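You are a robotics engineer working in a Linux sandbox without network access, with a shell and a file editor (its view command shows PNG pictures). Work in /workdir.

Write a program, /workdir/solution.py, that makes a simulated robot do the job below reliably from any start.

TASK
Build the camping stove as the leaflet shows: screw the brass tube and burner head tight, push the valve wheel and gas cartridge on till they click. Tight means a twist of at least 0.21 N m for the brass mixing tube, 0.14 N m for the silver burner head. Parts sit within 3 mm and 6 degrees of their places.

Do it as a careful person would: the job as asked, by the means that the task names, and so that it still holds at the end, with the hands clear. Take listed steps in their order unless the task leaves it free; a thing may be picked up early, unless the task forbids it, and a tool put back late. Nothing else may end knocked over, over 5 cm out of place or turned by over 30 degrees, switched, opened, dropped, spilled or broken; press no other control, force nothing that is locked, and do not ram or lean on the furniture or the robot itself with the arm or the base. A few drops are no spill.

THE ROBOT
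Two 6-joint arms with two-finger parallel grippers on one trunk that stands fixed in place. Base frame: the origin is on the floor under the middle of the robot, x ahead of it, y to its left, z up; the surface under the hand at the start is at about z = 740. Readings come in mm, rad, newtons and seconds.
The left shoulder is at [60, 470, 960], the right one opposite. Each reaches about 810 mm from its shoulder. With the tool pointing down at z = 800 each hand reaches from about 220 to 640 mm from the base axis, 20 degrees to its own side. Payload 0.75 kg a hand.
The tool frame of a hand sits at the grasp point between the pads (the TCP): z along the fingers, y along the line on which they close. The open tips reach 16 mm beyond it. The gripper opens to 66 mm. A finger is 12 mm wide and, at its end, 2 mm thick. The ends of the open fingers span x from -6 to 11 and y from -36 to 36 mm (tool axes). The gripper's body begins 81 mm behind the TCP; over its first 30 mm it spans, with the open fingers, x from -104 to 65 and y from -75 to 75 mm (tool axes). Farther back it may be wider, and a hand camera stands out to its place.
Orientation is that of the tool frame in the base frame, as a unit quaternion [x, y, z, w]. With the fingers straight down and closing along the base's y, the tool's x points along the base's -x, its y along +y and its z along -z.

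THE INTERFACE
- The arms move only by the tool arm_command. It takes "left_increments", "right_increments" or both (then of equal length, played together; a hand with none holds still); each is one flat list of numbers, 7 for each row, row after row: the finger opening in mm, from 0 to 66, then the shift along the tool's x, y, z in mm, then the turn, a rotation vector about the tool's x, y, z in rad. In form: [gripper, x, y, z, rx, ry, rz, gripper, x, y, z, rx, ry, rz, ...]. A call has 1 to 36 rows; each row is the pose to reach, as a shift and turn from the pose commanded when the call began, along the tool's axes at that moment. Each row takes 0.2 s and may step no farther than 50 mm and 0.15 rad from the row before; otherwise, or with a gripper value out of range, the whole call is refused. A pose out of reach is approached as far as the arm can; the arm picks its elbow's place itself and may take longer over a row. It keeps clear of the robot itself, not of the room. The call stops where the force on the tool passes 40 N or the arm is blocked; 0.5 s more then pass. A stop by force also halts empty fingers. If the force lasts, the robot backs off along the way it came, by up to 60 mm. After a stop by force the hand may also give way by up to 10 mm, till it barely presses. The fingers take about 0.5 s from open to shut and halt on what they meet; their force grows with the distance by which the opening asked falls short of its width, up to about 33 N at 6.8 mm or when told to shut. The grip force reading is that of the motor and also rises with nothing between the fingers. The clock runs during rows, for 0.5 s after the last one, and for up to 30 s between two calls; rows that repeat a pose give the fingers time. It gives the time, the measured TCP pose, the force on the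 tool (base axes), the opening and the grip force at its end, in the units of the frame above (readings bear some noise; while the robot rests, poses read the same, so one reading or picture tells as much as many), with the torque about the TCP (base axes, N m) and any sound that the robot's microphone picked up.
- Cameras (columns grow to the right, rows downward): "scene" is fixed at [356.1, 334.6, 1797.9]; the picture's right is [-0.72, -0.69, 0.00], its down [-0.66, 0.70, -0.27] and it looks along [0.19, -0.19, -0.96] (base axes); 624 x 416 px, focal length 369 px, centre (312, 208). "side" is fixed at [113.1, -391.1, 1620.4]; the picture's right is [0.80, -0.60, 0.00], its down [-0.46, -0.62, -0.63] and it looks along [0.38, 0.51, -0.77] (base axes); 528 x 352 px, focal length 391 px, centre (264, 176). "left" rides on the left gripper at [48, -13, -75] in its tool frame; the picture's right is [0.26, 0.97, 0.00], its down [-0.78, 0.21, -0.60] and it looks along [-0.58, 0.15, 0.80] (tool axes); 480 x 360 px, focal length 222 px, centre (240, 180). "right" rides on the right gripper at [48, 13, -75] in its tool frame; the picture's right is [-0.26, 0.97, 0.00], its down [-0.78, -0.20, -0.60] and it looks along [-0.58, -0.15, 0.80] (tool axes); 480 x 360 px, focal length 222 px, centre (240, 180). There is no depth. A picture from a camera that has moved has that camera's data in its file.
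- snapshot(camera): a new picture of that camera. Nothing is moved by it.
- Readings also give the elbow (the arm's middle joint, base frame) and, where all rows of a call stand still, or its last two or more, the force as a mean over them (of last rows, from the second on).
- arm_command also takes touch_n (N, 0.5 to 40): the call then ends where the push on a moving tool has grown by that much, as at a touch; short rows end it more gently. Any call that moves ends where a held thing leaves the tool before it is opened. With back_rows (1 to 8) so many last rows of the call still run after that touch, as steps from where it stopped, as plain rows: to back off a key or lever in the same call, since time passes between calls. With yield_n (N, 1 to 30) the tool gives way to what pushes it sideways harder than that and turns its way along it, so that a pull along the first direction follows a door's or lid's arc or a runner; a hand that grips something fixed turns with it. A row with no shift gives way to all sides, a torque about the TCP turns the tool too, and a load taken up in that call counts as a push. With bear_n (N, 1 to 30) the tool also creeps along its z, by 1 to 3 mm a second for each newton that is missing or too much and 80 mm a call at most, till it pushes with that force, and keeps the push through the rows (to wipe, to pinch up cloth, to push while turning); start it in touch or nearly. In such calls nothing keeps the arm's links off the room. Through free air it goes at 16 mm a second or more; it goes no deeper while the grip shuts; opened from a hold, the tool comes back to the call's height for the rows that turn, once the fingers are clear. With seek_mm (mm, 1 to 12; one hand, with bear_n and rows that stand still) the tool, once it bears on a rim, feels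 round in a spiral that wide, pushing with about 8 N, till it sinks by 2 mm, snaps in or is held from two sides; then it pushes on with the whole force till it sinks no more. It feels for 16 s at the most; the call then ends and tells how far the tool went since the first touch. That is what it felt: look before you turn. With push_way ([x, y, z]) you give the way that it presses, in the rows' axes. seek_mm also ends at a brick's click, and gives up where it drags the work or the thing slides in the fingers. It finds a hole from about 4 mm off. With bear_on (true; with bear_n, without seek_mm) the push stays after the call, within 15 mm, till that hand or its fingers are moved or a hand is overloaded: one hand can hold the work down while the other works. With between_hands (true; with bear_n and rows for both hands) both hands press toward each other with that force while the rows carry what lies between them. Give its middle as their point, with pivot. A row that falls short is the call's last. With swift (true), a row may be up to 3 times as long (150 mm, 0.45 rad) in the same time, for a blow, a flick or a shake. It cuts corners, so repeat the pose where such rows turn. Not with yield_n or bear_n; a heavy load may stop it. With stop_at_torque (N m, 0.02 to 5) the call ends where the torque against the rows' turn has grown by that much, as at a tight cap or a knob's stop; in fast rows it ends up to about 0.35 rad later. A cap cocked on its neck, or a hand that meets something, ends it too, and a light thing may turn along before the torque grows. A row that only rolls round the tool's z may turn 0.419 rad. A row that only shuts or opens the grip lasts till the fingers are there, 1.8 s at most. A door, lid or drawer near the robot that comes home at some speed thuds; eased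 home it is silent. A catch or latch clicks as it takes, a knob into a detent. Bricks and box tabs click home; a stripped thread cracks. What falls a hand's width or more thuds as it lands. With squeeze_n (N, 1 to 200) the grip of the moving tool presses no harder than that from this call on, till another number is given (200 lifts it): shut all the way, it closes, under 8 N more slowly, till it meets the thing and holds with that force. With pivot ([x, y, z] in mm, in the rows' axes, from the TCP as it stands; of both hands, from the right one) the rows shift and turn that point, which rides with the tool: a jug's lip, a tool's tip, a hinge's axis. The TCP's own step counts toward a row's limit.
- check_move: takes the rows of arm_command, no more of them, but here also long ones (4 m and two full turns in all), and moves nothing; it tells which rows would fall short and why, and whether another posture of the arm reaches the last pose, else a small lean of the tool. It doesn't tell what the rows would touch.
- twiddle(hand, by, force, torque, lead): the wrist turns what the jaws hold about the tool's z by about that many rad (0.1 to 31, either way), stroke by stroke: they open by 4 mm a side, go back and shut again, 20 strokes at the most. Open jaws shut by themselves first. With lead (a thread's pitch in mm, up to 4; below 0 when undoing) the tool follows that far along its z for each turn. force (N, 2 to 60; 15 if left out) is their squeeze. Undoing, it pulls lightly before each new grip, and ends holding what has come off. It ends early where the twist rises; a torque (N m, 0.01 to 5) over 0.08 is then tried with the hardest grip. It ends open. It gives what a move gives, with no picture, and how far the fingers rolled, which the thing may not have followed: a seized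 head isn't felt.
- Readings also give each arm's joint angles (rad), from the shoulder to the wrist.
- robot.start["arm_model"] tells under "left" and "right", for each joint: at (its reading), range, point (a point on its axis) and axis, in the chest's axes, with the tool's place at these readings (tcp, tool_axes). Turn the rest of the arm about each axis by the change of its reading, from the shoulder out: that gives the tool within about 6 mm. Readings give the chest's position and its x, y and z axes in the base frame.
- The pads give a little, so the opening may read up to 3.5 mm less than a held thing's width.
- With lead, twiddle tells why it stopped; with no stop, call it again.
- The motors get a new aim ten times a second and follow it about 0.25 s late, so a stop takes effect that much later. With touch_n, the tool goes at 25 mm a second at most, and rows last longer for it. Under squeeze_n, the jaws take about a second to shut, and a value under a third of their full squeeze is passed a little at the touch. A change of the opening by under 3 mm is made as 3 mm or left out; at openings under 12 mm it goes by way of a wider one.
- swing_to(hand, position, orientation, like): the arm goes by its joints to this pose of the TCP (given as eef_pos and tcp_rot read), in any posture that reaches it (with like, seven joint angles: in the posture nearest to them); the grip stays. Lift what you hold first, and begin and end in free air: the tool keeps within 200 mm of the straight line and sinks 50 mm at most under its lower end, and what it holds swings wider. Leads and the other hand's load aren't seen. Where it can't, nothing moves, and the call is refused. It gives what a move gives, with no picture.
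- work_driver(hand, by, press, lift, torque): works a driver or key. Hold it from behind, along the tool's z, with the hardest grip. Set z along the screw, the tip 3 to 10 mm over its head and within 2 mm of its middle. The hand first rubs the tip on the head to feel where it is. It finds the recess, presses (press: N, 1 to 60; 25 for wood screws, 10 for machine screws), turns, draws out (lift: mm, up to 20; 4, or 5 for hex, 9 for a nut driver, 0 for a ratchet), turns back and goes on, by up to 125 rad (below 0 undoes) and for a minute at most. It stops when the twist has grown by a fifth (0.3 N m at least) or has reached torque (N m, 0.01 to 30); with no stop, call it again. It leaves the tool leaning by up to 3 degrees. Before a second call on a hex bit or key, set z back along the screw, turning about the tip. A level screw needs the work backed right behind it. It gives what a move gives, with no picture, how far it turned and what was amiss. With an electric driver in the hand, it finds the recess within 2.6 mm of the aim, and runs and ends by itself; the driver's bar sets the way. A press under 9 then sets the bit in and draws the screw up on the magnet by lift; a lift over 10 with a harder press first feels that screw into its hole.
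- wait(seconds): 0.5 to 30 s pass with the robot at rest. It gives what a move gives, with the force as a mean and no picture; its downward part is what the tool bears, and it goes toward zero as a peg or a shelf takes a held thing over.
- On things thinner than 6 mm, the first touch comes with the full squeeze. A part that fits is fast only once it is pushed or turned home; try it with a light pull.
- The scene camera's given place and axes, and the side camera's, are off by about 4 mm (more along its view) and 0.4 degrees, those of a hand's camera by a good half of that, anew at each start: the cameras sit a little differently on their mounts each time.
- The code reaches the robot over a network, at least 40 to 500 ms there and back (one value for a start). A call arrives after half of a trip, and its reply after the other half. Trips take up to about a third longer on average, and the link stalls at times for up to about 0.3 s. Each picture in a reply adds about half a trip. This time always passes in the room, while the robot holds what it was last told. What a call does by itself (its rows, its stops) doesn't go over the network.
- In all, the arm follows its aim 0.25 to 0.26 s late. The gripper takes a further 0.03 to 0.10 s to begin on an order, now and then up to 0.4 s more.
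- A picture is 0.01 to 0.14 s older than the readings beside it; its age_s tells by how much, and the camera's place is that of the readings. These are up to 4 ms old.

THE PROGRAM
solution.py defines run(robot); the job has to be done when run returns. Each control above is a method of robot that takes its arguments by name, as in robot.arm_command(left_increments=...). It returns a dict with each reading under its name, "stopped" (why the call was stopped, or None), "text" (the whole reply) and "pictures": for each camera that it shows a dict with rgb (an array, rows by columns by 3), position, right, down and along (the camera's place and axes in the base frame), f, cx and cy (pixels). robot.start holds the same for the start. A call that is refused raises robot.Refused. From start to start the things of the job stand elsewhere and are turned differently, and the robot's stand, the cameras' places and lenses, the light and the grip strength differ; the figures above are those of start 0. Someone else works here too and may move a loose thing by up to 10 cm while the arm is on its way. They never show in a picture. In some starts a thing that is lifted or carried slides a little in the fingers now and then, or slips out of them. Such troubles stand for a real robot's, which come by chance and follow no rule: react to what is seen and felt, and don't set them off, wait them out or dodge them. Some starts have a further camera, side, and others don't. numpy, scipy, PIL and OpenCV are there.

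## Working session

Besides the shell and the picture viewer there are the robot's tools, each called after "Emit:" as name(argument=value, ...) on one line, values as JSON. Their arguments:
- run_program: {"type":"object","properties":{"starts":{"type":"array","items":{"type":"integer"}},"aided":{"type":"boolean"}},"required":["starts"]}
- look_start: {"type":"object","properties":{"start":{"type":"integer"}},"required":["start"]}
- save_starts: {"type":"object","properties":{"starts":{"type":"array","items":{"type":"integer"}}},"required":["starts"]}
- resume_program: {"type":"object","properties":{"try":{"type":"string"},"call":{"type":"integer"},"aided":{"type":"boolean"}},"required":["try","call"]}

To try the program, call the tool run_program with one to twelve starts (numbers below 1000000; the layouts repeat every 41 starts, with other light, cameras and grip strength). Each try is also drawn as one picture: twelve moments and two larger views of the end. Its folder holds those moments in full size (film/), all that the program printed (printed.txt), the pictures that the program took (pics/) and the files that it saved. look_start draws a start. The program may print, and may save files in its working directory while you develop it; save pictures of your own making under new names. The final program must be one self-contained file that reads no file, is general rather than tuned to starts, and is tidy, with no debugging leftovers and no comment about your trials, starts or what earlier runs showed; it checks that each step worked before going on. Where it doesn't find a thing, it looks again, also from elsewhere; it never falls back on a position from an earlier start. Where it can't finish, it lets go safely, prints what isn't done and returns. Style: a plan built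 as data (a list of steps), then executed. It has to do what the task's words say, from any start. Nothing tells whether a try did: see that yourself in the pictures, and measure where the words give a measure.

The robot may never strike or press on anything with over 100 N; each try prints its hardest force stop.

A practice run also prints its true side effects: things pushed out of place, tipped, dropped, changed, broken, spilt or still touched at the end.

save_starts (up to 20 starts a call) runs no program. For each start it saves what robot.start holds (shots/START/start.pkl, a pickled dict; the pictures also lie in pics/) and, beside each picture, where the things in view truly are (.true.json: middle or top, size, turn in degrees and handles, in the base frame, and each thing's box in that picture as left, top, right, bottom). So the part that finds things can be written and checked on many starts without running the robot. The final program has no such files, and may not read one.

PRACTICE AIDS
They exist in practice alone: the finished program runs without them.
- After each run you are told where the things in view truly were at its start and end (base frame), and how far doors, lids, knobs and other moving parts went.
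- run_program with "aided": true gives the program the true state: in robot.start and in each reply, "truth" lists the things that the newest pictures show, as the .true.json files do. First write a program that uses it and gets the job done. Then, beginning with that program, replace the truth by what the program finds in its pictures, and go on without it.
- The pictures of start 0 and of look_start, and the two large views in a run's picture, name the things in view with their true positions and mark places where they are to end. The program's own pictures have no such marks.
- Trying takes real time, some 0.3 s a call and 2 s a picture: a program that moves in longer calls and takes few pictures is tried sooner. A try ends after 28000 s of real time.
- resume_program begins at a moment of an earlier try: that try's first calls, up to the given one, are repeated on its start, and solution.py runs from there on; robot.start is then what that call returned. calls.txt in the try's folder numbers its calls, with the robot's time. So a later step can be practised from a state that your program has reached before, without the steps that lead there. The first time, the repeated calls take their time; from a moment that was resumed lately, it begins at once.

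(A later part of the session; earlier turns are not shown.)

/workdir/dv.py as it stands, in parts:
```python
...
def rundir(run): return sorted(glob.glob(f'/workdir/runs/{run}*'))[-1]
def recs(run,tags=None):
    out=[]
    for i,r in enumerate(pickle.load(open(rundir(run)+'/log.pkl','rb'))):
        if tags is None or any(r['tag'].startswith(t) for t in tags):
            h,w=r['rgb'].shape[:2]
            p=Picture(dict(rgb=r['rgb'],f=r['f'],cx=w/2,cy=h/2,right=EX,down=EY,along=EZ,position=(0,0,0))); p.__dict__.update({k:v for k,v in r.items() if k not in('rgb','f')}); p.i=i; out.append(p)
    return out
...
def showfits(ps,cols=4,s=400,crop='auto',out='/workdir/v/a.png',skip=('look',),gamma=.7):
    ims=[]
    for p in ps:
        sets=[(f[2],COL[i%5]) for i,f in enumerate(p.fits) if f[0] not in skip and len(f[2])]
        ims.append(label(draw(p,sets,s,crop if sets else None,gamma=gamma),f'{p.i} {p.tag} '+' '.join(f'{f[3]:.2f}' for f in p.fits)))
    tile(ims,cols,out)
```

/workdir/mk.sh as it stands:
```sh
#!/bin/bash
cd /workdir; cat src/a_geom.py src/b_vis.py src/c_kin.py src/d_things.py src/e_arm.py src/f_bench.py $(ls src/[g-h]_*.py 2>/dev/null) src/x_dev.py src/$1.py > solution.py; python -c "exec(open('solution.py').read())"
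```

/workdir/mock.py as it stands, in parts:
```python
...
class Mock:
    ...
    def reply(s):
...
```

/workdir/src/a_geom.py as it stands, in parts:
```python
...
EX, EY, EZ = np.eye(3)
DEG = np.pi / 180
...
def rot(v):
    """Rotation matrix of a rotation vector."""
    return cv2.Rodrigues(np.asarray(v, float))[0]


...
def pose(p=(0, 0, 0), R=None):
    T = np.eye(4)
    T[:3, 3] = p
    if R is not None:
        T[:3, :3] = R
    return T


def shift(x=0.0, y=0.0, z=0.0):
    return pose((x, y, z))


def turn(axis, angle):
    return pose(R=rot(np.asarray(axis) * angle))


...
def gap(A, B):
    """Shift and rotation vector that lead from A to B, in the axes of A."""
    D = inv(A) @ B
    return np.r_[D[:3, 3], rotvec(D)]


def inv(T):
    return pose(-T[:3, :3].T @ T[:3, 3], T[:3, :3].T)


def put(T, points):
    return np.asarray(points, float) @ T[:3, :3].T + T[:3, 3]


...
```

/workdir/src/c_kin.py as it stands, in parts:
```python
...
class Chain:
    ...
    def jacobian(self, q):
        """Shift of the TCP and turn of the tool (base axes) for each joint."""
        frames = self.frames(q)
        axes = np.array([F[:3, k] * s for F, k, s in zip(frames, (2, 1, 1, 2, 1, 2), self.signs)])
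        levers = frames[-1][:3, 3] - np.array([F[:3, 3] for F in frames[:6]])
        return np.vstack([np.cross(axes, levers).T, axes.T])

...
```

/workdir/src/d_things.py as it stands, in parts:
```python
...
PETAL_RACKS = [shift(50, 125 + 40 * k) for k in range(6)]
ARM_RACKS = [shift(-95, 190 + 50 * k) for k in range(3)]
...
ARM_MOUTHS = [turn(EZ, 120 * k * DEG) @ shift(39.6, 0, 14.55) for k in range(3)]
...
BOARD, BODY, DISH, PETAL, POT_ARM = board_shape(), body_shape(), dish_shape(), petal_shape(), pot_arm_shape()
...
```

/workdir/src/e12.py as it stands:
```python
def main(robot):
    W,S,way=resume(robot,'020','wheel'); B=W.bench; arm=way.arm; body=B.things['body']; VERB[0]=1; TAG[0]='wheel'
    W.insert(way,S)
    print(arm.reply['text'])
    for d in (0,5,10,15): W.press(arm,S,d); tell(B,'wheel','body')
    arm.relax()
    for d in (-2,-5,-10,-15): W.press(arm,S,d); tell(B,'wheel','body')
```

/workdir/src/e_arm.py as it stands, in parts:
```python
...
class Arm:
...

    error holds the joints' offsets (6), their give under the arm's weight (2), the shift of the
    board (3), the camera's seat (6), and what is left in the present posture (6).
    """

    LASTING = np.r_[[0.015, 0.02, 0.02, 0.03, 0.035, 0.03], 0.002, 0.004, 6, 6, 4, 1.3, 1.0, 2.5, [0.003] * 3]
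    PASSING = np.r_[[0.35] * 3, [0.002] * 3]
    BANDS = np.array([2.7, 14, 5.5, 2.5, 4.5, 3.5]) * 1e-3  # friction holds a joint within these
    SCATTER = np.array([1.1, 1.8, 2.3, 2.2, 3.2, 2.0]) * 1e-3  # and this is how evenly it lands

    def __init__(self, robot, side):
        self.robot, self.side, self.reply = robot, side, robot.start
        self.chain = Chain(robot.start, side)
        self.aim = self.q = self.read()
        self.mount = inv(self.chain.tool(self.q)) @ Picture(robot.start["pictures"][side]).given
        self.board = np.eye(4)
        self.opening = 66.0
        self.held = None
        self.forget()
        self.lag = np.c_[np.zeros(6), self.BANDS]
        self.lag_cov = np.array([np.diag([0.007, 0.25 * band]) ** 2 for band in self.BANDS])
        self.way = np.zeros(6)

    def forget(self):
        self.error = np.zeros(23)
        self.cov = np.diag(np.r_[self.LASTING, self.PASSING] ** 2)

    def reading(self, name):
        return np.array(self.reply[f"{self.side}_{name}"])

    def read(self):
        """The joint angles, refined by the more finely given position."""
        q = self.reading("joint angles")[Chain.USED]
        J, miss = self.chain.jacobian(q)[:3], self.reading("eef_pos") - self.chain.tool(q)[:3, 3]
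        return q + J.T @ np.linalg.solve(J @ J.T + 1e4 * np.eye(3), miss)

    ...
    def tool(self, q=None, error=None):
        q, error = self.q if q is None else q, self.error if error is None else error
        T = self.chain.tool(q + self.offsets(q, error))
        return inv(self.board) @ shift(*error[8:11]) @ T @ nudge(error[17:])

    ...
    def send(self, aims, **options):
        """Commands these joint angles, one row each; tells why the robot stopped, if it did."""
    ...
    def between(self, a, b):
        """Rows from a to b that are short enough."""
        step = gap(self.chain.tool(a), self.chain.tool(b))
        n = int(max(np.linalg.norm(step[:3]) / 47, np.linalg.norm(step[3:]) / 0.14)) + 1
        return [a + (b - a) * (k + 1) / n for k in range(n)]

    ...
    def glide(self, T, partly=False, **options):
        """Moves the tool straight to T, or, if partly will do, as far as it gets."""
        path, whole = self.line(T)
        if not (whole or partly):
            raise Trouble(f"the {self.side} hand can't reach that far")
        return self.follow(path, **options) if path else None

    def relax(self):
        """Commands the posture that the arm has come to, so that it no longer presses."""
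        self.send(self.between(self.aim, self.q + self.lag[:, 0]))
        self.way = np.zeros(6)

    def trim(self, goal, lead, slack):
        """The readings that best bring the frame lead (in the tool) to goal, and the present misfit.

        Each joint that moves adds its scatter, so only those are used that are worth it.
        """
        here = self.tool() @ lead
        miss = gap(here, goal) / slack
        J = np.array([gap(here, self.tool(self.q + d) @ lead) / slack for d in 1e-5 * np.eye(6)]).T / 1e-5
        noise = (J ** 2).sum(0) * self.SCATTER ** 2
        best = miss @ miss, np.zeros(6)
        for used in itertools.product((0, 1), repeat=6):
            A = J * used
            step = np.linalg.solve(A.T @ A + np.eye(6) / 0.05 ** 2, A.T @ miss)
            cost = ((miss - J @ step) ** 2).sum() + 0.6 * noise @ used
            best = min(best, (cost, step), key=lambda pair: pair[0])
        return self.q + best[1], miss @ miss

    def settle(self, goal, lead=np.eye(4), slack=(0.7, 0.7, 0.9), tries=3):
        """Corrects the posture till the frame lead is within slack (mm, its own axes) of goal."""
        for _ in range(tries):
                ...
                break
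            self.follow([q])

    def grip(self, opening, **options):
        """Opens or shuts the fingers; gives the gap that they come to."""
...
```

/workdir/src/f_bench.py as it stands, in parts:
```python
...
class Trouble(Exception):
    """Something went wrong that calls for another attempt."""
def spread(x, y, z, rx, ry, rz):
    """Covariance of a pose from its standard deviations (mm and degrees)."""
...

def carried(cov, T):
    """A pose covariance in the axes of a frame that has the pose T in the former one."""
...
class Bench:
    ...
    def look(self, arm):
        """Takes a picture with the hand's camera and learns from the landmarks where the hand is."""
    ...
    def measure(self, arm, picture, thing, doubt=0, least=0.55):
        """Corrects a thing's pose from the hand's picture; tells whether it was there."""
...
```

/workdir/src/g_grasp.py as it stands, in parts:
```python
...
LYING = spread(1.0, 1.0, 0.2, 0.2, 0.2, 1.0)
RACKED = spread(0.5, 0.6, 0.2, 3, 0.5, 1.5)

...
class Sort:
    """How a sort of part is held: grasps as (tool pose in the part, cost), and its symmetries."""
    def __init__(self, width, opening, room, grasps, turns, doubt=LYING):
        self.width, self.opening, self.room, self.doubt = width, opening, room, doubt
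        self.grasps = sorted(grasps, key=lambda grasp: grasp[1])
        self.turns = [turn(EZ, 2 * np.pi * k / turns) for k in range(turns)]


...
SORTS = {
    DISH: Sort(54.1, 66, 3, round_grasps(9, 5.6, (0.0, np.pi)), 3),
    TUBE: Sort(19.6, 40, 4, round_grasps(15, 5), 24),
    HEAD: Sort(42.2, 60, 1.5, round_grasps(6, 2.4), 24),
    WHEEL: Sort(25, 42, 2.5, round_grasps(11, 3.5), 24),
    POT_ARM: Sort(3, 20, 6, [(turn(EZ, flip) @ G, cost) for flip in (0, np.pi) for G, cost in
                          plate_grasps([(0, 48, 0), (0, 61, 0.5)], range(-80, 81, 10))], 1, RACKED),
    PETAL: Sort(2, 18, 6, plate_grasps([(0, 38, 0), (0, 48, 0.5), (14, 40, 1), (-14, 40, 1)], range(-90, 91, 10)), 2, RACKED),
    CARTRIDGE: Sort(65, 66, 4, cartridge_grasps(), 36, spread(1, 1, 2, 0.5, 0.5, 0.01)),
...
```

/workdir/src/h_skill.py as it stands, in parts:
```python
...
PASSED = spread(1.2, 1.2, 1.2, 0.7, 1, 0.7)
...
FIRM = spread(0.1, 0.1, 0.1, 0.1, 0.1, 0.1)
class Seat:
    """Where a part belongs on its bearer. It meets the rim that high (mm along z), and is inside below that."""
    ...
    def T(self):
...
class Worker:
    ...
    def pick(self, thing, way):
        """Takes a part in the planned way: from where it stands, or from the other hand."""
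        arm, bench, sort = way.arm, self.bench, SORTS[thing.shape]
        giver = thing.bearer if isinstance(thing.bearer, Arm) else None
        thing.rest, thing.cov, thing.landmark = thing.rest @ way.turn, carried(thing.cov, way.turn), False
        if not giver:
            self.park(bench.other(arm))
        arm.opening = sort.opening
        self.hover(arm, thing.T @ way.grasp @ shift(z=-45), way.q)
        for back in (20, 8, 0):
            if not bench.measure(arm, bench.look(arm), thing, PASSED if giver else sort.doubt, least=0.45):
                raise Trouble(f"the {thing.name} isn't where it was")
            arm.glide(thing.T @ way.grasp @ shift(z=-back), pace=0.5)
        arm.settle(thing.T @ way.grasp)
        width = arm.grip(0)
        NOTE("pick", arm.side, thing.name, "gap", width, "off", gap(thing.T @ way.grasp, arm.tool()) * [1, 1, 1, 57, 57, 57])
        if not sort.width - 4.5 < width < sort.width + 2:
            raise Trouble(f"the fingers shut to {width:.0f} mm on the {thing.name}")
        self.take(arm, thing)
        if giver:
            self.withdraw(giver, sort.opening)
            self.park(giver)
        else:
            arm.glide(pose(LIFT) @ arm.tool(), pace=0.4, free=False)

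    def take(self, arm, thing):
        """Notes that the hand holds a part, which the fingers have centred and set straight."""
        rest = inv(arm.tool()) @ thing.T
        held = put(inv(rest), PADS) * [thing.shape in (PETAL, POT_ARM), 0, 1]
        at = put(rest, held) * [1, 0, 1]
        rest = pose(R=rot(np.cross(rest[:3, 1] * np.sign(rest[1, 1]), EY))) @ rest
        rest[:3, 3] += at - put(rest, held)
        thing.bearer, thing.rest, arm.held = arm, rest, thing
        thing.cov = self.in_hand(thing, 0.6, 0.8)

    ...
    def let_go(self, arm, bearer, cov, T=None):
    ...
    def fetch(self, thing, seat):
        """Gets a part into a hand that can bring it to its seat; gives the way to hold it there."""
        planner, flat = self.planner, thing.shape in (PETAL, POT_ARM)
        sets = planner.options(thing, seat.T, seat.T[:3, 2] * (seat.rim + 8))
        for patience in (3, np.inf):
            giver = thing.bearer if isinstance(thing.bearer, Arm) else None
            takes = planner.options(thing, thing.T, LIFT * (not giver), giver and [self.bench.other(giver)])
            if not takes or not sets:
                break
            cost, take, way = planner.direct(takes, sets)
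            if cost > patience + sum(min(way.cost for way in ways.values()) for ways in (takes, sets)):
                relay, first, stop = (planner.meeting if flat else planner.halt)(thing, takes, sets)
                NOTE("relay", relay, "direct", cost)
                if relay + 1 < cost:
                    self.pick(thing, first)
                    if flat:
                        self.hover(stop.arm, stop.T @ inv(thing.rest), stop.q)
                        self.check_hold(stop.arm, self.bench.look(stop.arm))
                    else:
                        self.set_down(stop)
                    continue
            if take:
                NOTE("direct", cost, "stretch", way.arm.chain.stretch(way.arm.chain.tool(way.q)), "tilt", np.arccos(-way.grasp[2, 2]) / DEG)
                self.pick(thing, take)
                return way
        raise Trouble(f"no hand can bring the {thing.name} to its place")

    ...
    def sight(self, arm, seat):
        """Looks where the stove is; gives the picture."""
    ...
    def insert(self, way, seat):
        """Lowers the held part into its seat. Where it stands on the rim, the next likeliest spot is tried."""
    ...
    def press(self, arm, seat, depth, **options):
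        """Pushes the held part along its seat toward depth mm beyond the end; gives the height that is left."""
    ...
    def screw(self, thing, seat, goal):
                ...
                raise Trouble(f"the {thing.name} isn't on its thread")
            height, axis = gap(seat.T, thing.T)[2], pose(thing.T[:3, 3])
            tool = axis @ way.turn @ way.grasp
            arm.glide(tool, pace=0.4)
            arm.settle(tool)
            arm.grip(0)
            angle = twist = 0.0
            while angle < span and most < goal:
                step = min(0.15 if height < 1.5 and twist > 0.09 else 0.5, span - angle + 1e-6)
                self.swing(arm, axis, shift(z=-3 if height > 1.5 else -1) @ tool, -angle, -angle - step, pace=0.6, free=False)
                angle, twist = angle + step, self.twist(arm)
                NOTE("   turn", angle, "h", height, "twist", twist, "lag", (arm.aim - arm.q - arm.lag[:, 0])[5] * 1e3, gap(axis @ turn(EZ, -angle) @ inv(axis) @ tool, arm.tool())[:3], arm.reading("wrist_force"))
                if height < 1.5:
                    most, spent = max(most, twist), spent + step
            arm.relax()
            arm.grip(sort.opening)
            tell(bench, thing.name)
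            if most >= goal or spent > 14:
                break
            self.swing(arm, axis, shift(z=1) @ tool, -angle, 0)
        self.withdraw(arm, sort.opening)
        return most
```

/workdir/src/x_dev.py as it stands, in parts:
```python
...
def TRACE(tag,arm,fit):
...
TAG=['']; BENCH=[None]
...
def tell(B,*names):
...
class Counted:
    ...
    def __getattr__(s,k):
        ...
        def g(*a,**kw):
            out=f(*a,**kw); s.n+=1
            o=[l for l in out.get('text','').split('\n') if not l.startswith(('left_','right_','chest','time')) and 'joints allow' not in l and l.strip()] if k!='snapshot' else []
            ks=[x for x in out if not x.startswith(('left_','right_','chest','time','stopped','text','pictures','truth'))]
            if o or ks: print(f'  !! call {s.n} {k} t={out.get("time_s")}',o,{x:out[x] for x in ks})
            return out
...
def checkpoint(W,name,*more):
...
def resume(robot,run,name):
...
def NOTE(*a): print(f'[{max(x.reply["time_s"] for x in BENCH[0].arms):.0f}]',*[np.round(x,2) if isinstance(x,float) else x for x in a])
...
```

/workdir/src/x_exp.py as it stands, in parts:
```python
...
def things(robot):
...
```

View /workdir/v/a.png

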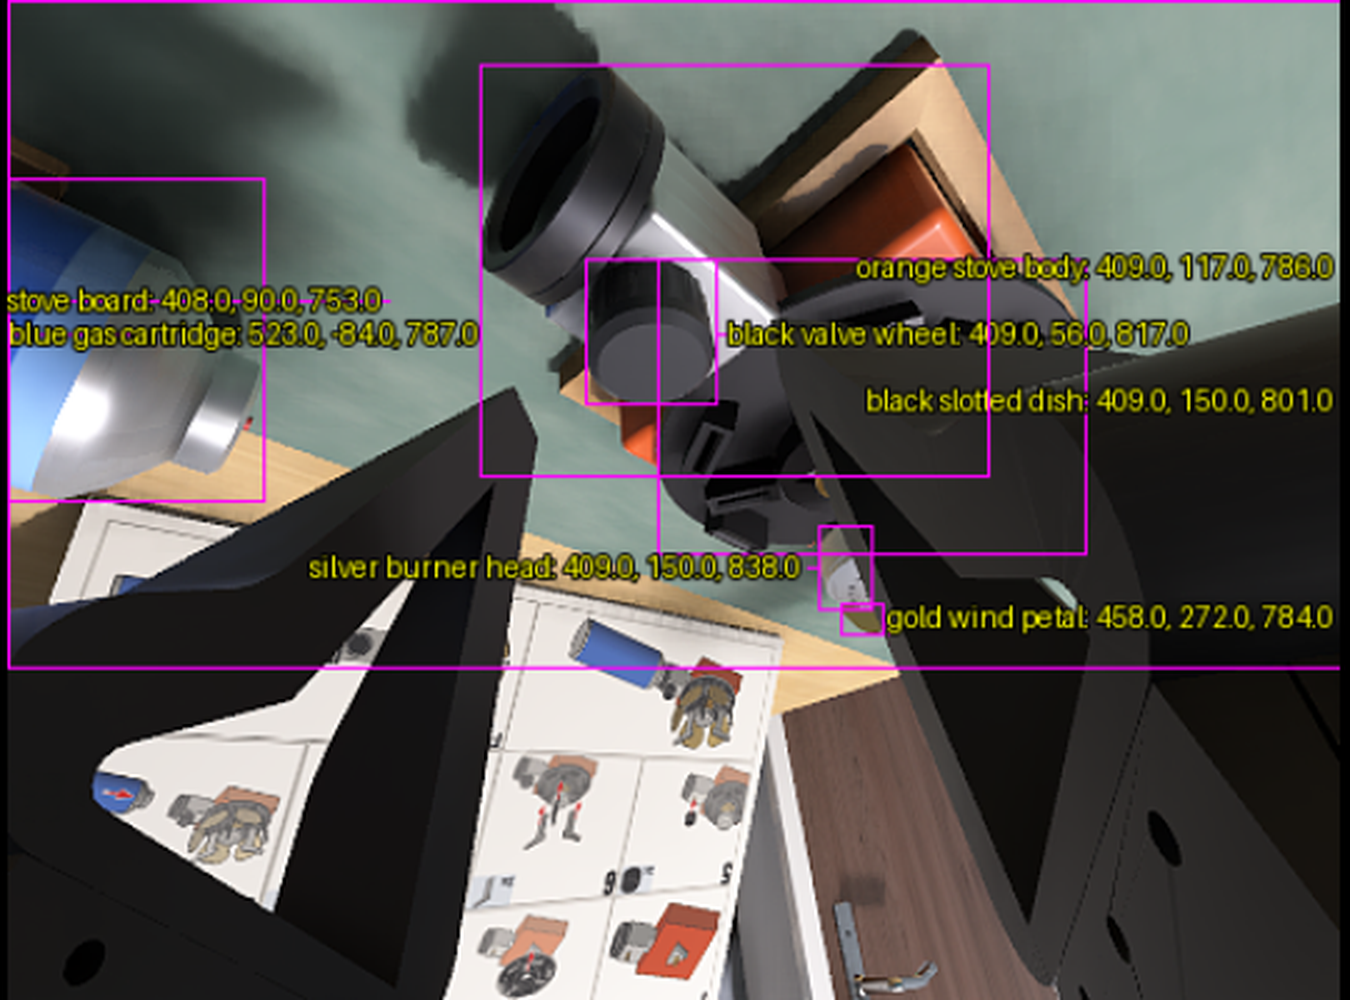

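```bash
cd /workdir; cat > t8.py <<'E'
exec(open('dv.py').read())
M=[]
for r in sys.argv[1:]: M+=pickle.load(open(rundir(r)+'/moves.pkl','rb'))
for side in ('left','right'):
    ms=[m for m in M if m['side']==side]
    tau=np.array([-(m['J'][:3].T@m['F']/1000+m['J'][3:].T@m['M']) for m in ms])
    d=np.array([m['aim']-m['q'] for m in ms]); tq=np.array([m['tq'] for m in ms])
    for j in range(6):
        X=np.c_[tau[:,j],np.ones(len(ms))]
        if j in(1,2): X=np.c_[X,tq[:,j-1]]
        c=np.linalg.lstsq(X,d[:,j],rcond=None)[0]; res=d[:,j]-X@c
        print(side,j,'n',len(ms),'k',round(1/c[0],1),'off mrad',c[1:]*1e3,'res mrad',round(res.std()*1e3,2),'tau sd',tau[:,j].std().round(2),'max',np.abs(tau[:,j]).max().round(2))
E
python t8.py 020 021
```

```text
left 0 n 190 k 269.1 off mrad [2.47] res mrad 2.47 tau sd 0.3 max 1.06
left 1 n 190 k 242.2 off mrad [-8.92 -0.13] res mrad 10.85 tau sd 1.65 max 7.25
left 2 n 190 k 709.0 off mrad [ 47.63 -12.07] res mrad 3.4 tau sd 2.75 max 5.57
left 3 n 190 k 260.6 off mrad [8.28] res mrad 3.6 tau sd 0.14 max 0.53
left 4 n 190 k 3526.2 off mrad [-6.56] res mrad 5.0 tau sd 1.86 max 3.56
left 5 n 190 k 10.7 off mrad [-1.91] res mrad 5.24 tau sd 0.11 max 0.89
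right 0 n 66 k 972.0 off mrad [-1.45] res mrad 2.66 tau sd 0.46 max 2.47
right 1 n 66 k 263.1 off mrad [16.54 -2.12] res mrad 9.05 tau sd 3.14 max 11.27
right 2 n 66 k 730.4 off mrad [-18.44   6.68] res mrad 5.81 tau sd 2.33 max 4.98
right 3 n 66 k 230.2 off mrad [-0.48] res mrad 6.69 tau sd 0.13 max 0.44
right 4 n 66 k 560.4 off mrad [-4.94] res mrad 7.59 tau sd 1.83 max 4.19
right 5 n 66 k -119.1 off mrad [-0.6] res mrad 6.04 tau sd 0.04 max 0.1
```

```bash
cd /workdir; cat > t8.py <<'E'
exec(open('dv.py').read())
M=[]
for r in sys.argv[1:]: M+=pickle.load(open(rundir(r)+'/moves.pkl','rb'))
for m in M:
    if not m['free'] and (m['tag']=='wheel' or abs(m['F'][2])>10):
        print(m['side'][0],m['tag'],round(m['t']),'d',((m['aim']-m['q']-m['lag'][:,0])*1e3).round(1),'way',m['way'],'F',m['F'],'M',m['M'],'tau',-(m['J'][:3].T@m['F']/1000+m['J'][3:].T@m['M']))
print(M[-1]['J'],M[-1]['lag']*1e3)
E
python t8.py 020 021
```

```text
r dish 123 d [ -1.4 -17.5  -9.9  -1.3   8.6   6.7] way [-1. -1. -1.  1.  1.  1.] F [  3.3   2.1 -10.1] M [ 0.06 -0.31  0.04] tau [-0.18 -3.28 -0.37  0.03  1.09  0.03]
l tube 286 d [ -2.1  19.3   6.5   2.1 -15.8  -1.7] way [-1.  1.  1.  1. -1. -1.] F [ 1.  -0.8 15.7] M [ 0.29  0.28 -0.02] tau [ 0.02  7.25  4.04  0.1  -0.31  0.03]
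l head 583 d [  4.5  21.3  12.   -4.7 -12.5   7.9] way [ 1.  1.  1. -1. -1.  1.] F [ 1.  -1.  11.9] M [ 0.3   0.25 -0.01] tau [-0.04  5.42  3.24  0.08 -0.18  0.01]
l head 585 d [ 2.3 23.5  8.9 -4.5 -6.4  1.3] way [ 1.  1.  1. -1. -1. -1.] F [-3.5  3.8 11.3] M [-0.05  0.14  0.06] tau [ 0.28  4.77  1.25 -0.04 -1.15 -0.06]
l head 588 d [ 3.2 29.7  9.  -4.8 -8.8 25.4] way [ 1.  1.  1. -1. -1.  1.] F [-3.6  3.4 14. ] M [ 0.01  0.33 -0.1 ] tau [-0.05  5.9   1.85 -0.11 -1.31  0.11]
l head 617 d [  1.8  16.   11.7   4.  -15.7  -4.5] way [ 1.  1.  1.  1. -1. -1.] F [ 3.3 -2.5 11. ] M [0.18 0.27 0.13] tau [ 0.3   5.34  3.93  0.01  0.42 -0.12]
l head 719 d [  1.4  17.3  10.3   3.3 -14.2 -10.5] way [ 1.  1.  1.  1. -1. -1.] F [ 3.2 -2.5 11.3] M [0.21 0.22 0.11] tau [ 0.25  5.49  4.01  0.05  0.42 -0.11]
r wheel 902 d [  0.6 -20.9  -5.   -1.4   5.7   2.9] way [-1. -1. -1. -1.  1.  1.] F [ 1.9  1.5 -6.9] M [ 0.2  -0.25  0.01] tau [ 0.2  -3.04 -0.95  0.08  0.3   0.02]
r wheel 915 d [ 1.4  8.6  5.   5.9 -4.9 -6.1] way [ 1.  1.  1.  1. -1. -1.] F [-5.6 -9.   2. ] M [-0.1  -0.05  0.03] tau [ 0.12 -0.15 -2.18  0.12 -1.9   0.06]
r wheel 916 d [-1.8  9.3  7.1  0.  -9.5 -2.3] way [-1.  1.  1.  1. -1. -1.] F [-2.  -1.8  3.6] M [-0.28  0.1   0.02] tau [-0.45  1.64  0.3  -0.03 -0.52  0.05]
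r wheel 918 d [ -1.7  13.   11.5  -4.2 -13.7  -0.3] way [-1.  1.  1. -1. -1. -1.] F [-0.3  0.2  7. ] M [-0.36  0.14  0.  ] tau [-0.23  4.05  2.14  0.04  0.12  0.03]
r wheel 921 d [ -2.7  22.1  10.1   1.8 -18.1  -1.7] way [-1.  1.  1. -1. -1.  1.] F [-3.6 -3.8 13.5] M [-0.38  0.36 -0.03] tau [-0.56  7.35  2.95 -0.21 -0.51 -0.05]
r wheel 923 d [ -1.3  30.1  10.    0.7 -20.1  -4. ] way [-1.  1.  1.  1. -1. -1.] F [-4.9 -6.9 19. ] M [-0.44  0.24 -0.01] tau [-0.19 10.42  4.07  0.02 -0.7   0.01]
r wheel 926 d [ -0.9  39.6   5.5  -3.5 -20.5  -2.5] way [-1.  1.  1. -1. -1. -1.] F [ -9.4 -13.4  22. ] M [-0.48  0.21  0.  ] tau [-0.33 11.27  3.01  0.03 -1.94  0.04]
r wheel 928 d [  2.9  39.9   4.3  -3.3 -24.2  -2.5] way [ 1.  1. -1. -1. -1. -1.] F [-15.3 -24.6  21.9] M [-0.2   0.24 -0.01] tau [ 0.45  9.71 -0.21  0.03 -4.05 -0.04]
r wheel 934 d [ -1.9 -23.5   2.7  -2.8   3.8  -4.9] way [-1. -1.  1.  0.  1. -1.] F [11.8 17.7 -4.4] M [ 0.26 -0.1   0.05] tau [ 0.05 -0.25  4.38 -0.    3.93  0.02]
r wheel 918 d [ -4.4  15.6   2.6   7.7  -0.9 -10. ] way [-1.  1.  1.  1. -1. -1.] F [4.3 5.6 9. ] M [-0.41  0.17 -0.01] tau [0.35 6.13 4.68 0.21 1.52 0.03]
r wheel 921 d [ 1.8 11.3 -8.2 -1.9  2.5  9.1] way [ 1.  1. -1. -1. -1.  1.] F [ -7.  -11.8   2.1] M [-0.1   0.18 -0.06] tau [ 0.44 -0.65 -3.12 -0.08 -2.6  -0.08]
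r wheel 925 d [-2.7  9.7 -3.7  1.   3.  -6. ] way [-1.  1. -1.  1.  1. -1.] F [-3.4 -6.5  2.7] M [-0.07 -0.04 -0.01] tau [ 0.46  0.71 -1.04  0.18 -1.22  0.02]
r wheel 927 d [-2.9 15.3  6.7 -4.3 -7.9 -4. ] way [-1.  1.  1. -1. -1. -1.] F [-4.6 -6.1  7.3] M [-0.03  0.15 -0.02] tau [-0.3   3.5   0.46 -0.18 -1.01 -0.06]
r wheel 929 d [ -3.4  22.4  10.2  -2.3 -19.   -4. ] way [-1.  1.  1. -1. -1. -1.] F [ -8.  -12.   13.3] M [-0.36  0.35 -0.04] tau [-0.04  6.02  0.41 -0.11 -2.24 -0.06]
r wheel 931 d [ -2.9  27.7  15.5  -0.2 -26.6  -4.4] way [-1.  1.  1. -1. -1. -1.] F [ -6.9 -11.5  17.7] M [-0.35  0.37 -0.05] tau [ 0.39  8.95  2.28 -0.01 -1.73 -0.08]
r wheel 934 d [ -3.4 -10.2  -2.5   4.9   1.1  -2. ] way [-1. -1. -1.  1.  1.  0.] F [-3.1 -3.1 -4.2] M [ 0.21 -0.28  0.06] tau [-0.63 -2.89 -2.32 -0.04 -0.76  0.09]
r wheel 936 d [ -3.3 -17.1   9.1   4.7   0.8  -5.7] way [-1. -1.  1.  1.  1. -1.] F [ 9.7 14.6 -5.3] M [ 0.34 -0.13  0.02] tau [ 0.06 -0.7   3.15 -0.03  3.27 -0.01]
r wheel 939 d [ -2.6 -19.    4.6   0.7   9.7  -2.3] way [-1. -1.  1.  1.  1. -1.] F [11.2 17.8 -6.3] M [ 0.16 -0.01  0.01] tau [-0.25 -1.14  3.48 -0.12  3.65 -0.02]
r wheel 941 d [ -3.  -24.5   0.5  -3.1   8.9   4.1] way [-1. -1. -1. -1.  1.  1.] F [ 3.8  6.7 -9.6] M [ 0.31 -0.28  0.04] tau [-0.35 -4.68 -1.   -0.02  1.2   0.05]
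[[-528.51  -68.27 -143.38 -138.1   -99.87    0.  ]
 [ 345.9  -105.56 -221.71   88.26 -158.86    0.  ]
 [   0.   -631.63 -358.84   -3.34  -68.7     0.  ]
 [   0.     -0.84   -0.84    0.53   -0.84    0.2 ]
 [   0.      0.54    0.54    0.81    0.54    0.28]
 [   1.      0.      0.     -0.25   -0.02   -0.94]] [[-0.12  2.43]
 [-5.37  8.36]
 [ 7.36  3.55]
 [ 1.8   2.73]
 [-5.99  3.74]
 [-0.35  3.42]]
```

```bash
cd /workdir; python - <<'E'
s=open('src/x_dev.py').read()
s=s.replace("""'pictures','truth'))]""","""'pictures','truth','taken')) and 'joints allow' not in x]""")
open('src/x_dev.py','w').write(s)
open('src/e12.py','w').write('''K=np.array([43,265,227,10,37,10.4])
def bear(arm,F,point,q0):
    J=arm.chain.jacobian(q0); r=arm.chain.tool(q0)[:3,:3]@point
    tau=(J[:3].T@F+J[3:].T@np.cross(r,F))/1000
    aim=q0+arm.lag[:,0]+np.clip(tau/K,-arm.lag[:,1],arm.lag[:,1])+tau/K
    arm.send([arm.aim+(aim-arm.aim)*k/3 for k in (1,2,3,3,3)])
    return tau
def main(robot):
    W,S,way=resume(robot,'020','wheel'); B=W.bench; arm=way.arm; body=B.things['body']; VERB[0]=0; TAG[0]='wheel'; t=arm.held
    W.insert(way,S); W.press(arm,S,2); q0=arm.q
    for f in (5,10,15,20,24,28,32):
        tau=bear(arm,-EZ*f,t.rest[:3,3],q0); NOTE(f,tau,(arm.aim-arm.q-arm.lag[:,0])*1e3,gap(S.T,t.T)*[1,1,1,57,57,57],arm.reading('wrist_force'),arm.reading('moment')); tell(B,'wheel','body')
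        if arm.reply['stopped']: break
    arm.relax()
    for d in (-2,-5,-8): W.press(arm,S,d); tell(B,'wheel','body')
''')
E
./mk.sh e12
```

```text
(no output)
```

Emit:
resume_program(try="020_start15", call=428, aided=true)

```text
start 15: the program ran to its end; ended at 949 s after 33 calls; force stops 0; side effects: stove wheel is still touched; picture: runs/022_start15/film.png
truly, at the start (base frame, mm): black slotted dish middle [431.0, -276.0, 763.0], turned -152.0 degrees; steel pot arm middle [324.0, 439.0, 789.0], turned 0.0 degrees; steel pot arm middle [324.0, 389.0, 789.0], turned 0.0 degrees; steel pot arm middle [324.0, 339.0, 789.0], turned 0.0 degrees; gold wind petal middle [458.0, 474.0, 784.0], turned 0.0 degrees; gold wind petal middle [458.0, 434.0, 784.0], turned 0.0 degrees; gold wind petal middle [458.0, 394.0, 784.0], turned 0.0 degrees; gold wind petal middle [458.0, 354.0, 784.0], turned 0.0 degrees; gold wind petal middle [458.0, 314.0, 784.0], turned 0.0 degrees; gold wind petal middle [458.0, 274.0, 784.0], turned 0.0 degrees; brass mixing tube middle [352.0, -150.0, 772.0], turned -23.0 degrees; silver burner head middle [319.0, 68.0, 762.0], turned 174.0 degrees; black valve wheel middle [431.0, -70.0, 763.0], turned 19.0 degrees; blue gas cartridge middle [523.0, -83.0, 787.0], turned -180.0 degrees; stove board middle [408.0, 90.0, 753.0], turned -90.0 degrees; orange stove body middle [408.0, 116.0, 786.0], turned -90.0 degrees
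truly, at the end (base frame, mm): black slotted dish middle [408.0, 150.0, 801.0], turned 149.0 degrees; steel pot arm middle [324.0, 437.0, 789.0], turned 0.0 degrees; steel pot arm middle [324.0, 387.0, 789.0], turned 0.0 degrees; steel pot arm middle [324.0, 337.0, 789.0], turned 0.0 degrees; gold wind petal middle [458.0, 472.0, 784.0], turned 0.0 degrees; gold wind petal middle [458.0, 432.0, 784.0], turned 0.0 degrees; gold wind petal middle [458.0, 392.0, 784.0], turned 0.0 degrees; gold wind petal middle [458.0, 352.0, 784.0], turned 0.0 degrees; gold wind petal middle [458.0, 312.0, 784.0], turned 0.0 degrees; gold wind petal middle [458.0, 272.0, 784.0], turned 0.0 degrees; brass mixing tube middle [408.0, 150.0, 823.0], turned -27.0 degrees; silver burner head middle [408.0, 150.0, 838.0], turned 169.0 degrees; black valve wheel middle [406.0, 54.0, 825.0], turned 25.0 degrees; blue gas cartridge middle [523.0, -84.0, 787.0], turned -180.0 degrees; stove board middle [408.0, 90.0, 753.0], turned -90.0 degrees; orange stove body middle [408.0, 116.0, 786.0], turned -91.0 degrees
 29.0 tilt 1 [50. 68.]
   truth body [  0. -36.  32.] yaw -90.0 tilt 4 [-5. 70.]
[928] 10 [0.   6.33 3.6  0.04 0.72 0.  ] [ 7.7  30.19 14.69  0.86  6.31 -3.37] [-5.57 -3.66 -6.4   0.47  1.31 -0.78] [ 0.1 -0.7 12.8] [ 0.2   0.11 -0.01]
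   truth wheel [   0. -101.   55.] yaw 28.0 tilt 1 [46. 64.]
   truth body [  0. -38.  34.] yaw -90.0 tilt 8 [-10.  77.]
[930] 15 [0.   9.49 5.4  0.06 1.08 0.  ] [ 8.11 40.86 22.51  0.91 12.41 -5.06] [-6.55 -3.49 -7.45  0.63  1.59 -0.94] [-1.2 -3.8 15. ] [ 0.41 -0.15 -0.04]
   truth wheel [  -1. -102.   55.] yaw 27.0 tilt 6 [44. 65.]
   truth body [  0. -38.  34.] yaw -90.0 tilt 8 [-10.  77.]
[933] 20 [ 0.   12.66  7.2   0.08  1.43  0.01] [10.15 53.1  28.76 -4.13 22.27  1.26] [-6.94 -3.5  -7.8   0.9   1.63 -0.84] [ 3.2  3.9 19.6] [ 0.19 -0.03 -0.03]
   truth wheel [  -1. -102.   54.] yaw 26.0 tilt 7 [44. 65.]
   truth body [  0. -38.  34.] yaw -90.0 tilt 8 [-10.  77.]
[935] 24 [ 0.   15.19  8.64  0.09  1.72  0.01] [ 9.79 61.02 38.7  -0.67 24.53  1.51] [-7.31 -3.57 -7.92  0.81  1.84 -0.78] [-0.7 -3.7 21.4] [ 0.45 -0.09 -0.04]
   truth wheel [  -1. -102.   54.] yaw 26.0 tilt 7 [44. 65.]
   truth body [  0. -38.  34.] yaw -90.0 tilt 8 [-10.  78.]
  !! call 451 arm_command t=937.1 ['heard: snap'] {'heard': 'snap'}
[937] 28 [ 0.   17.72 10.08  0.11  2.01  0.01] [10.91 70.03 40.58 -3.35 33.7   4.76] [-8.41 -3.45 -9.7   1.    2.03 -0.76] [ 2.1  1.4 23.1] [ 0.65 -0.02  0.01]
   truth wheel [  -1. -102.   54.] yaw 25.0 tilt 9 [43. 65.]
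   truth body [ -1. -38.  34.] yaw -90.0 tilt 8 [-11.  78.]
[939] 32 [ 0.   20.26 11.52  0.12  2.3   0.01] [10.45 78.95 47.89 -2.91 31.56 -3.99] [-10.28  -2.72 -10.36   1.27   2.57  -1.22] [-0.5 -3.6 28.8] [ 0.62  0.06 -0.02]
   truth wheel [  -2. -103.   54.] yaw 25.0 tilt 10 [43. 65.]
   truth body [ -1. -38.  35.] yaw -90.0 tilt 10 [-12.  82.]
[943]   press -2 -> [-8.28 -1.12 -7.47 -0.01  1.02  0.05] [ 8.  10.6 -6.4] []
   truth wheel [  -3. -100.   57.] yaw 25.0 tilt 8 [46. 68.]
   truth body [ -2. -37.  35.] yaw -90.0 tilt 7 [-9. 80.]
[946]   press -5 -> [-8.75 -0.61 -4.27 -0.16  1.41  0.14] [ -1.1  -2.3 -11. ] []
   truth wheel [  -3. -100.   60.] yaw 25.0 tilt 7 [50. 71.]
   truth body [ -2. -37.  37.] yaw -90.0 tilt 7 [-6. 81.]
  !! call 460 arm_command t=948.2 ['heard: pop'] {'heard': 'pop'}
[948]   press -8 -> [-3.58  0.09  4.89  0.18 -0.1  -0.17] [12.8 19.9 -3.8] ['heard: pop']
   truth wheel [ -2. -96.  70.] yaw 25.0 tilt 8 [59. 81.]
   truth body [  0. -34.  31.] yaw -91.0 tilt 0 [ 0. 63.]
```

```bash
cd /workdir
python - <<'E'
s=open('src/e_arm.py').read()
s=s.replace("""  # and this is how evenly it lands
""","""  # and this is how evenly it lands
    STIFFNESS = np.array([48, 265, 227, 10, 37, 10.4])  # N m for each rad by which a joint is held back
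""")
s=s.replace("""        self.held = None
        self.forget()""","""        self.held = None
        self.heard = ""
        self.forget()""")
s=s.replace("""        self.q = self.read()
        keep =""","""        self.q = self.read()
        self.heard += str(reply.get("heard") or "")
        keep =""")
s=s.replace('''    def trim(self''','''    def bear(self, q, force, point):
        """Commands the joints so far beyond the posture q that a point of the tool exerts this force."""
        J, lever = self.chain.jacobian(q), self.chain.tool(q)[:3, :3] @ point
        give = (J[:3].T @ force + J[3:].T @ np.cross(lever, force)) / 1000 / self.STIFFNESS
        aim = q + self.lag[:, 0] + give + give.clip(-self.lag[:, 1], self.lag[:, 1])
        rows = max(3, int(np.abs(aim - self.aim).max() / 0.015))
        return self.send([*np.linspace(self.aim, aim, rows + 1)[1:], aim, aim])

    def trim(self''')
s=s.replace("""        self.send(self.between(self.aim, self.q + self.lag[:, 0]))
""","""        aim = self.q + self.lag[:, 0]
        self.send(list(np.linspace(self.aim, aim, int(np.abs(aim - self.aim).max() / 0.03) + 2)[1:]))
""")
open('src/e_arm.py','w').write(s)

s=open('src/h_skill.py').read()
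s=s.replace("""step = min(0.15 if height < 1.5 and twist > 0.09 else 0.5, span - angle + 1e-6)""","""step = min(1.0 if height > 3 else 0.15 if twist > 0.09 else 0.35, span - angle + 1e-6)""")
s=s.replace("""                if height < 1.5:
                    most, spent = max(most, twist), spent + step""","""                if height < 2.5:
                    most, spent = max(most, twist), spent + step * (twist > 0.12)""")
s=s.replace("spent > 14","spent > 3")
s+='''
    def ramp(self, arm, way, point, extra=np.zeros(3)):
        """Pushes harder and harder along a way; tells whether something snapped home."""
        q, arm.heard = arm.q, ""
        for force in (10, 15, 18, 21, 24, 27, 30, 33, 36):
            stopped = arm.bear(q, force * way + extra, point)
            NOTE("  ramp", force, (arm.q - q) * 1e3, gap(arm.tool(q), arm.tool())[:3], arm.reading("wrist_force"))
            if stopped or "snap" in arm.heard:
                break
        arm.relax()
        return "snap" in arm.heard

    def thumb(self, thing, way):
        """Pushes on top of the wheel with shut fingers; tells whether it snapped home.

        The stove gives way till its gas socket rests on the board, and is eased back afterward.
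        """
        arm, body = way.arm, self.things["body"]
        R = (way.T @ way.grasp)[:3, :3]
        tip = np.array([3.2 - np.clip(30 * R[2, 0], -5.7, 5.7), 0, 17])

        def touch(lean, depth, **options):
            hinge = body.T @ shift(0, -50, 4)
            top = put(hinge @ turn(EX, lean) @ inv(hinge) @ thing.T, (0, 0, 16.85 - depth))
            arm.glide(pose(top - R @ tip, R), **options)
            return pose(top - R @ tip, R)

        touch(0, -25, pace=0.5)
        self.bench.measure(arm, self.bench.look(arm), thing, spread(0.5, 0.5, 1, 0.5, 0.5, 0.01), least=0.4)
        arm.grip(0)
        arm.settle(touch(0, -5, pace=0.4))
        for lean in (0, 3, 6, 9):
            touch(lean * DEG, 2, pace=0.2, free=False)
        tell(self.bench, "wheel", "body")
        snapped = self.ramp(arm, rot(EX * 5 * DEG) @ -EZ, tip)
        tell(self.bench, "wheel", "body")
        for lean in (6, 3, 0):
            touch(lean * DEG, -1, pace=0.2, free=False)
        touch(0, -30, pace=0.5, free=False)
        return snapped
'''
open('src/h_skill.py','w').write(s)
open('src/e12.py','w').write('''def main(robot):
    W,S,way=resume(robot,'020','wheel'); B=W.bench; T=B.things; arm=way.arm; body=T['body']; VERB[0]=0; TAG[0]='wheel'; t=arm.held
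    for a in B.arms: a.heard=''
    W.insert(way,S); W.press(arm,S,2); W.let_go(arm,body,FIRM,S.T); print('snapped',W.thumb(t,way)); tell(B,'wheel','body')
    checkpoint(W,'wheel'); VERB[0]=1
    for k,j in enumerate((2,0,1)):
        t=T[f'pot arm {k+1}']; TAG[0]=t.name; S=Seat(T['dish'],ARM_MOUTHS[j]@shift(z=-11),11,4)
        way=W.fetch(t,S); arm=way.arm; W.insert(way,S); W.press(arm,S,3); W.let_go(arm,S.bearer,RACKED,S.T); B.measure(arm,W.sight(arm,S),t); NOTE('seated',gap(S.T,t.T)*[1,1,1,57,57,57]); tell(B,'arm')
        checkpoint(W,f'arm{k+1}')
''')
E
./mk.sh e12
```

```text
(no output)
```

Emit:
resume_program(try="020_start15", call=428, aided=true)

```text
start 15: the program crashed; ended at 995 s after 48 calls; force stops 0; side effects: none; picture: runs/023_start15/film.png
truly, at the start (base frame, mm): black slotted dish middle [431.0, -276.0, 763.0], turned -152.0 degrees; steel pot arm middle [324.0, 439.0, 789.0], turned 0.0 degrees; steel pot arm middle [324.0, 389.0, 789.0], turned 0.0 degrees; steel pot arm middle [324.0, 339.0, 789.0], turned 0.0 degrees; gold wind petal middle [458.0, 474.0, 784.0], turned 0.0 degrees; gold wind petal middle [458.0, 434.0, 784.0], turned 0.0 degrees; gold wind petal middle [458.0, 394.0, 784.0], turned 0.0 degrees; gold wind petal middle [458.0, 354.0, 784.0], turned 0.0 degrees; gold wind petal middle [458.0, 314.0, 784.0], turned 0.0 degrees; gold wind petal middle [458.0, 274.0, 784.0], turned 0.0 degrees; brass mixing tube middle [352.0, -150.0, 772.0], turned -23.0 degrees; silver burner head middle [319.0, 68.0, 762.0], turned 174.0 degrees; black valve wheel middle [431.0, -70.0, 763.0], turned 19.0 degrees; blue gas cartridge middle [523.0, -83.0, 787.0], turned -180.0 degrees; stove board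 middle [408.0, 90.0, 753.0], turned -90.0 degrees; orange stove body middle [408.0, 116.0, 786.0], turned -90.0 degrees
truly, at the end (base frame, mm): black slotted dish middle [408.0, 150.0, 801.0], turned 150.0 degrees; steel pot arm middle [324.0, 437.0, 789.0], turned 0.0 degrees; steel pot arm middle [324.0, 387.0, 789.0], turned 0.0 degrees; steel pot arm middle [324.0, 337.0, 789.0], turned 0.0 degrees; gold wind petal middle [458.0, 472.0, 784.0], turned 0.0 degrees; gold wind petal middle [458.0, 432.0, 784.0], turned 0.0 degrees; gold wind petal middle [458.0, 392.0, 784.0], turned 0.0 degrees; gold wind petal middle [458.0, 352.0, 784.0], turned 0.0 degrees; gold wind petal middle [458.0, 312.0, 784.0], turned 0.0 degrees; gold wind petal middle [458.0, 272.0, 784.0], turned 0.0 degrees; brass mixing tube middle [408.0, 150.0, 823.0], turned -26.0 degrees; silver burner head middle [408.0, 150.0, 838.0], turned 170.0 degrees; black valve wheel middle [408.0, 56.0, 816.0], turned 29.0 degrees; blue gas cartridge middle [523.0, -84.0, 787.0], turned -180.0 degrees; orange stove body middle [408.0, 117.0, 786.0], turned -90.0 degrees; stove board middle [408.0, 90.0, 753.0], turned -90.0 degrees
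01] [-1.9 -3.5  3.9]
[912]   lower [0. 0.] 13.5 -> [ 0.44 -0.45 14.99  0.09 -0.03  0.04] [-0.7 -0.3  4.7]
[918]   lower [0. 0.] 3.5 -> [ 1.13 -0.52  8.32  0.01 -0.41 -0.19] [1.4 0.2 6.9]
[921]   lower [0. 0.] 0.5 -> [ 1.27 -0.01  7.61 -0.15 -0.41 -6.67] [-1.  -1.2 12.1]
[927]   lower [0. 0.] -1.5 -> [ 0.22 -0.2   0.57 -0.05  0.02  6.57] [-2.8 -1.8  3.9]
[930]   press 2 -> [ 0.2  -0.14  0.33  0.02 -0.27 -0.03] [-2.8 -5.1 -2.6] []
   truth wheel [   0. -100.   57.] yaw 29.0 tilt 6 [47. 67.]
   truth body [  0. -37.  33.] yaw -90.0 tilt 6 [-7. 73.]
[956]   ramp 10 [-3.85  2.19  1.12  9.04  8.03  4.  ] [ 2.8  -0.83  1.38] [-3.7 -7.7 12.2]
[958]   ramp 15 [-4.78  2.52  0.5  12.31  9.37  5.  ] [ 2.93 -0.88  1.4 ] [ 3.5  2.1 18.3]
[960]   ramp 18 [-6.5   0.72  4.08 17.88  8.65  2.  ] [ 3.52 -1.03  1.24] [-1.4 -6.5 17.7]
[962]   ramp 21 [-7.96  1.18  3.28 23.76  9.8   0.  ] [ 3.56 -1.01  1.26] [ 0.  -4.5 21.7]
  !! call 462 arm_command t=963.3 ['heard: snap'] {'heard': 'snap'}
[963]   ramp 24 [-8.94  2.23  3.99 28.02 15.76  4.  ] [ 5.34 -0.81  1.94] [ 0.  -6.  23.1]
   truth wheel [   0. -101.   54.] yaw 29.0 tilt 8 [43. 65.]
   truth body [  0. -37.  33.] yaw -90.0 tilt 8 [-10.  77.]
snapped True
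   truth wheel [  0. -94.  61.] yaw 29.0 tilt 0 [52. 69.]
   truth body [  0. -33.  31.] yaw -90.0 tilt 0 [ 0. 63.]
CHECKPOINT wheel call 469
[974] direct 0.01 stretch 530.9 tilt 0.0
  l look n345 sup0.73 z1.3 [-0.09  0.08  0.29  0.07  0.16  0.04]
  l pot arm 1 n87 sup0.69 z2.0 [-0.04 -0.72 -0.01  4.68 -0.04 -0.07]
  l look n274 sup0.66 z0.7 [ 0.06 -0.17  0.06  0.03  0.01  0.03]
  l pot arm 1 n119 sup0.26 z2.7 [-0.09 -0.16 -0.    7.93 -0.13  0.81]
Traceback (most recent call last):
  File "solution.py", line 1487, in run
    try: main(Counted(robot))
         ~~~~^^^^^^^^^^^^^^^^
  File "solution.py", line 1519, in main
    way=W.fetch(t,S); arm=way.arm; W.insert(way,S); W.press(arm,S,3); W.let_go(arm,S.bearer,RACKED,S.T); B.measure(arm,W.sight(arm,S),t); NOTE('seated',gap(S.T,t.T)*[1,1,1,57,57,57]); tell(B,'arm')
  File "solution.py", line 1285, in fetch
    self.pick(thing, take)
    ~~~~~~~~~^^^^^^^^^^^^^
  File "solution.py", line 1209, in pick
    raise Trouble(f"the {thing.name} isn't where it was")
<run_path>.Trouble: the pot arm 1 isn't where it was
```

```bash
cd /workdir; python - <<'E'
exec(open('dv.py').read())
ps=recs('023',['pot'])
showfits(ps,2,600)
E
```

```text
(no output)
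```

View /workdir/v/a.png

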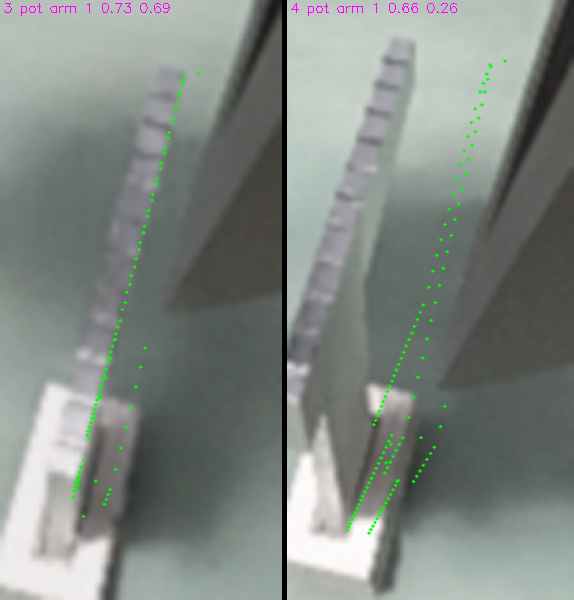

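```bash
cd /workdir; python - <<'E'
s=open('src/h_skill.py').read()
old=s[s.index("        for back in (20, 8, 0):"):s.index("        arm.settle(thing.T @ way.grasp)")]
new='''        for back in (20, 8, 0):
            picture = bench.look(arm)
            if not sort.flat:
                there = bench.measure(arm, picture, thing, sort.doubt, least=0.45)
            elif back == 20:
                # A plate shows only its edge here; the fingers will set it straight.
                fit = bench.fit(arm, picture, thing, cov=PASSED if giver else RACKED)
                TRACE(thing.name, arm, fit)
                there = fit.support > 0.4
            if not there:
                raise Trouble(f"the {thing.name} isn't where it was")
            arm.glide(thing.T @ way.grasp @ shift(z=-back), pace=0.5)
'''
s=s.replace(old,new)
s=s.replace("[thing.shape in (PETAL, POT_ARM), 0, 1]","[SORTS[thing.shape].flat, 0, 1]")
s=s.replace("planner, flat = self.planner, thing.shape in (PETAL, POT_ARM)","planner, flat = self.planner, SORTS[thing.shape].flat")
open('src/h_skill.py','w').write(s)
s=open('src/g_grasp.py').read()
s=s.replace("""        self.width, self.opening, self.room, self.doubt = width, opening, room, doubt
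""","""        self.width, self.opening, self.room, self.doubt = width, opening, room, doubt
        self.flat = width < 6
""")
s=s.replace("RACKED = spread(0.5, 0.6, 0.2, 3, 0.5, 1.5)","RACKED = carried(spread(0.5, 0.3, 0.2, 4, 0.5, 1.0), shift(z=-4))")
s=s.replace("POT_ARM: Sort(3, 20,","POT_ARM: Sort(3, 22,").replace("PETAL: Sort(2, 18,","PETAL: Sort(2, 20,")
open('src/g_grasp.py','w').write(s)
open('src/e12.py','w').write('''def main(robot):
    W=resume(robot,'023','wheel'); B=W.bench; T=B.things; VERB[0]=1
    for k,X in enumerate(PETAL_RACKS): T[f'petal {k+1}'].rest=X
    for k,X in enumerate(ARM_RACKS): T[f'pot arm {k+1}'].rest=X
    for k,j in enumerate((2,0,1)):
        t=T[f'pot arm {k+1}']; TAG[0]=t.name; S=Seat(T['dish'],ARM_MOUTHS[j]@shift(z=-11),11,4)
        way=W.fetch(t,S); arm=way.arm; W.insert(way,S); W.press(arm,S,3); W.let_go(arm,S.bearer,RACKED,S.T); B.measure(arm,W.sight(arm,S),t); NOTE('seated',gap(S.T,t.T)*[1,1,1,57,57,57]); tell(B,'arm')
        checkpoint(W,f'arm{k+1}')
''')
E
./mk.sh e12
```

```text
(no output)
```

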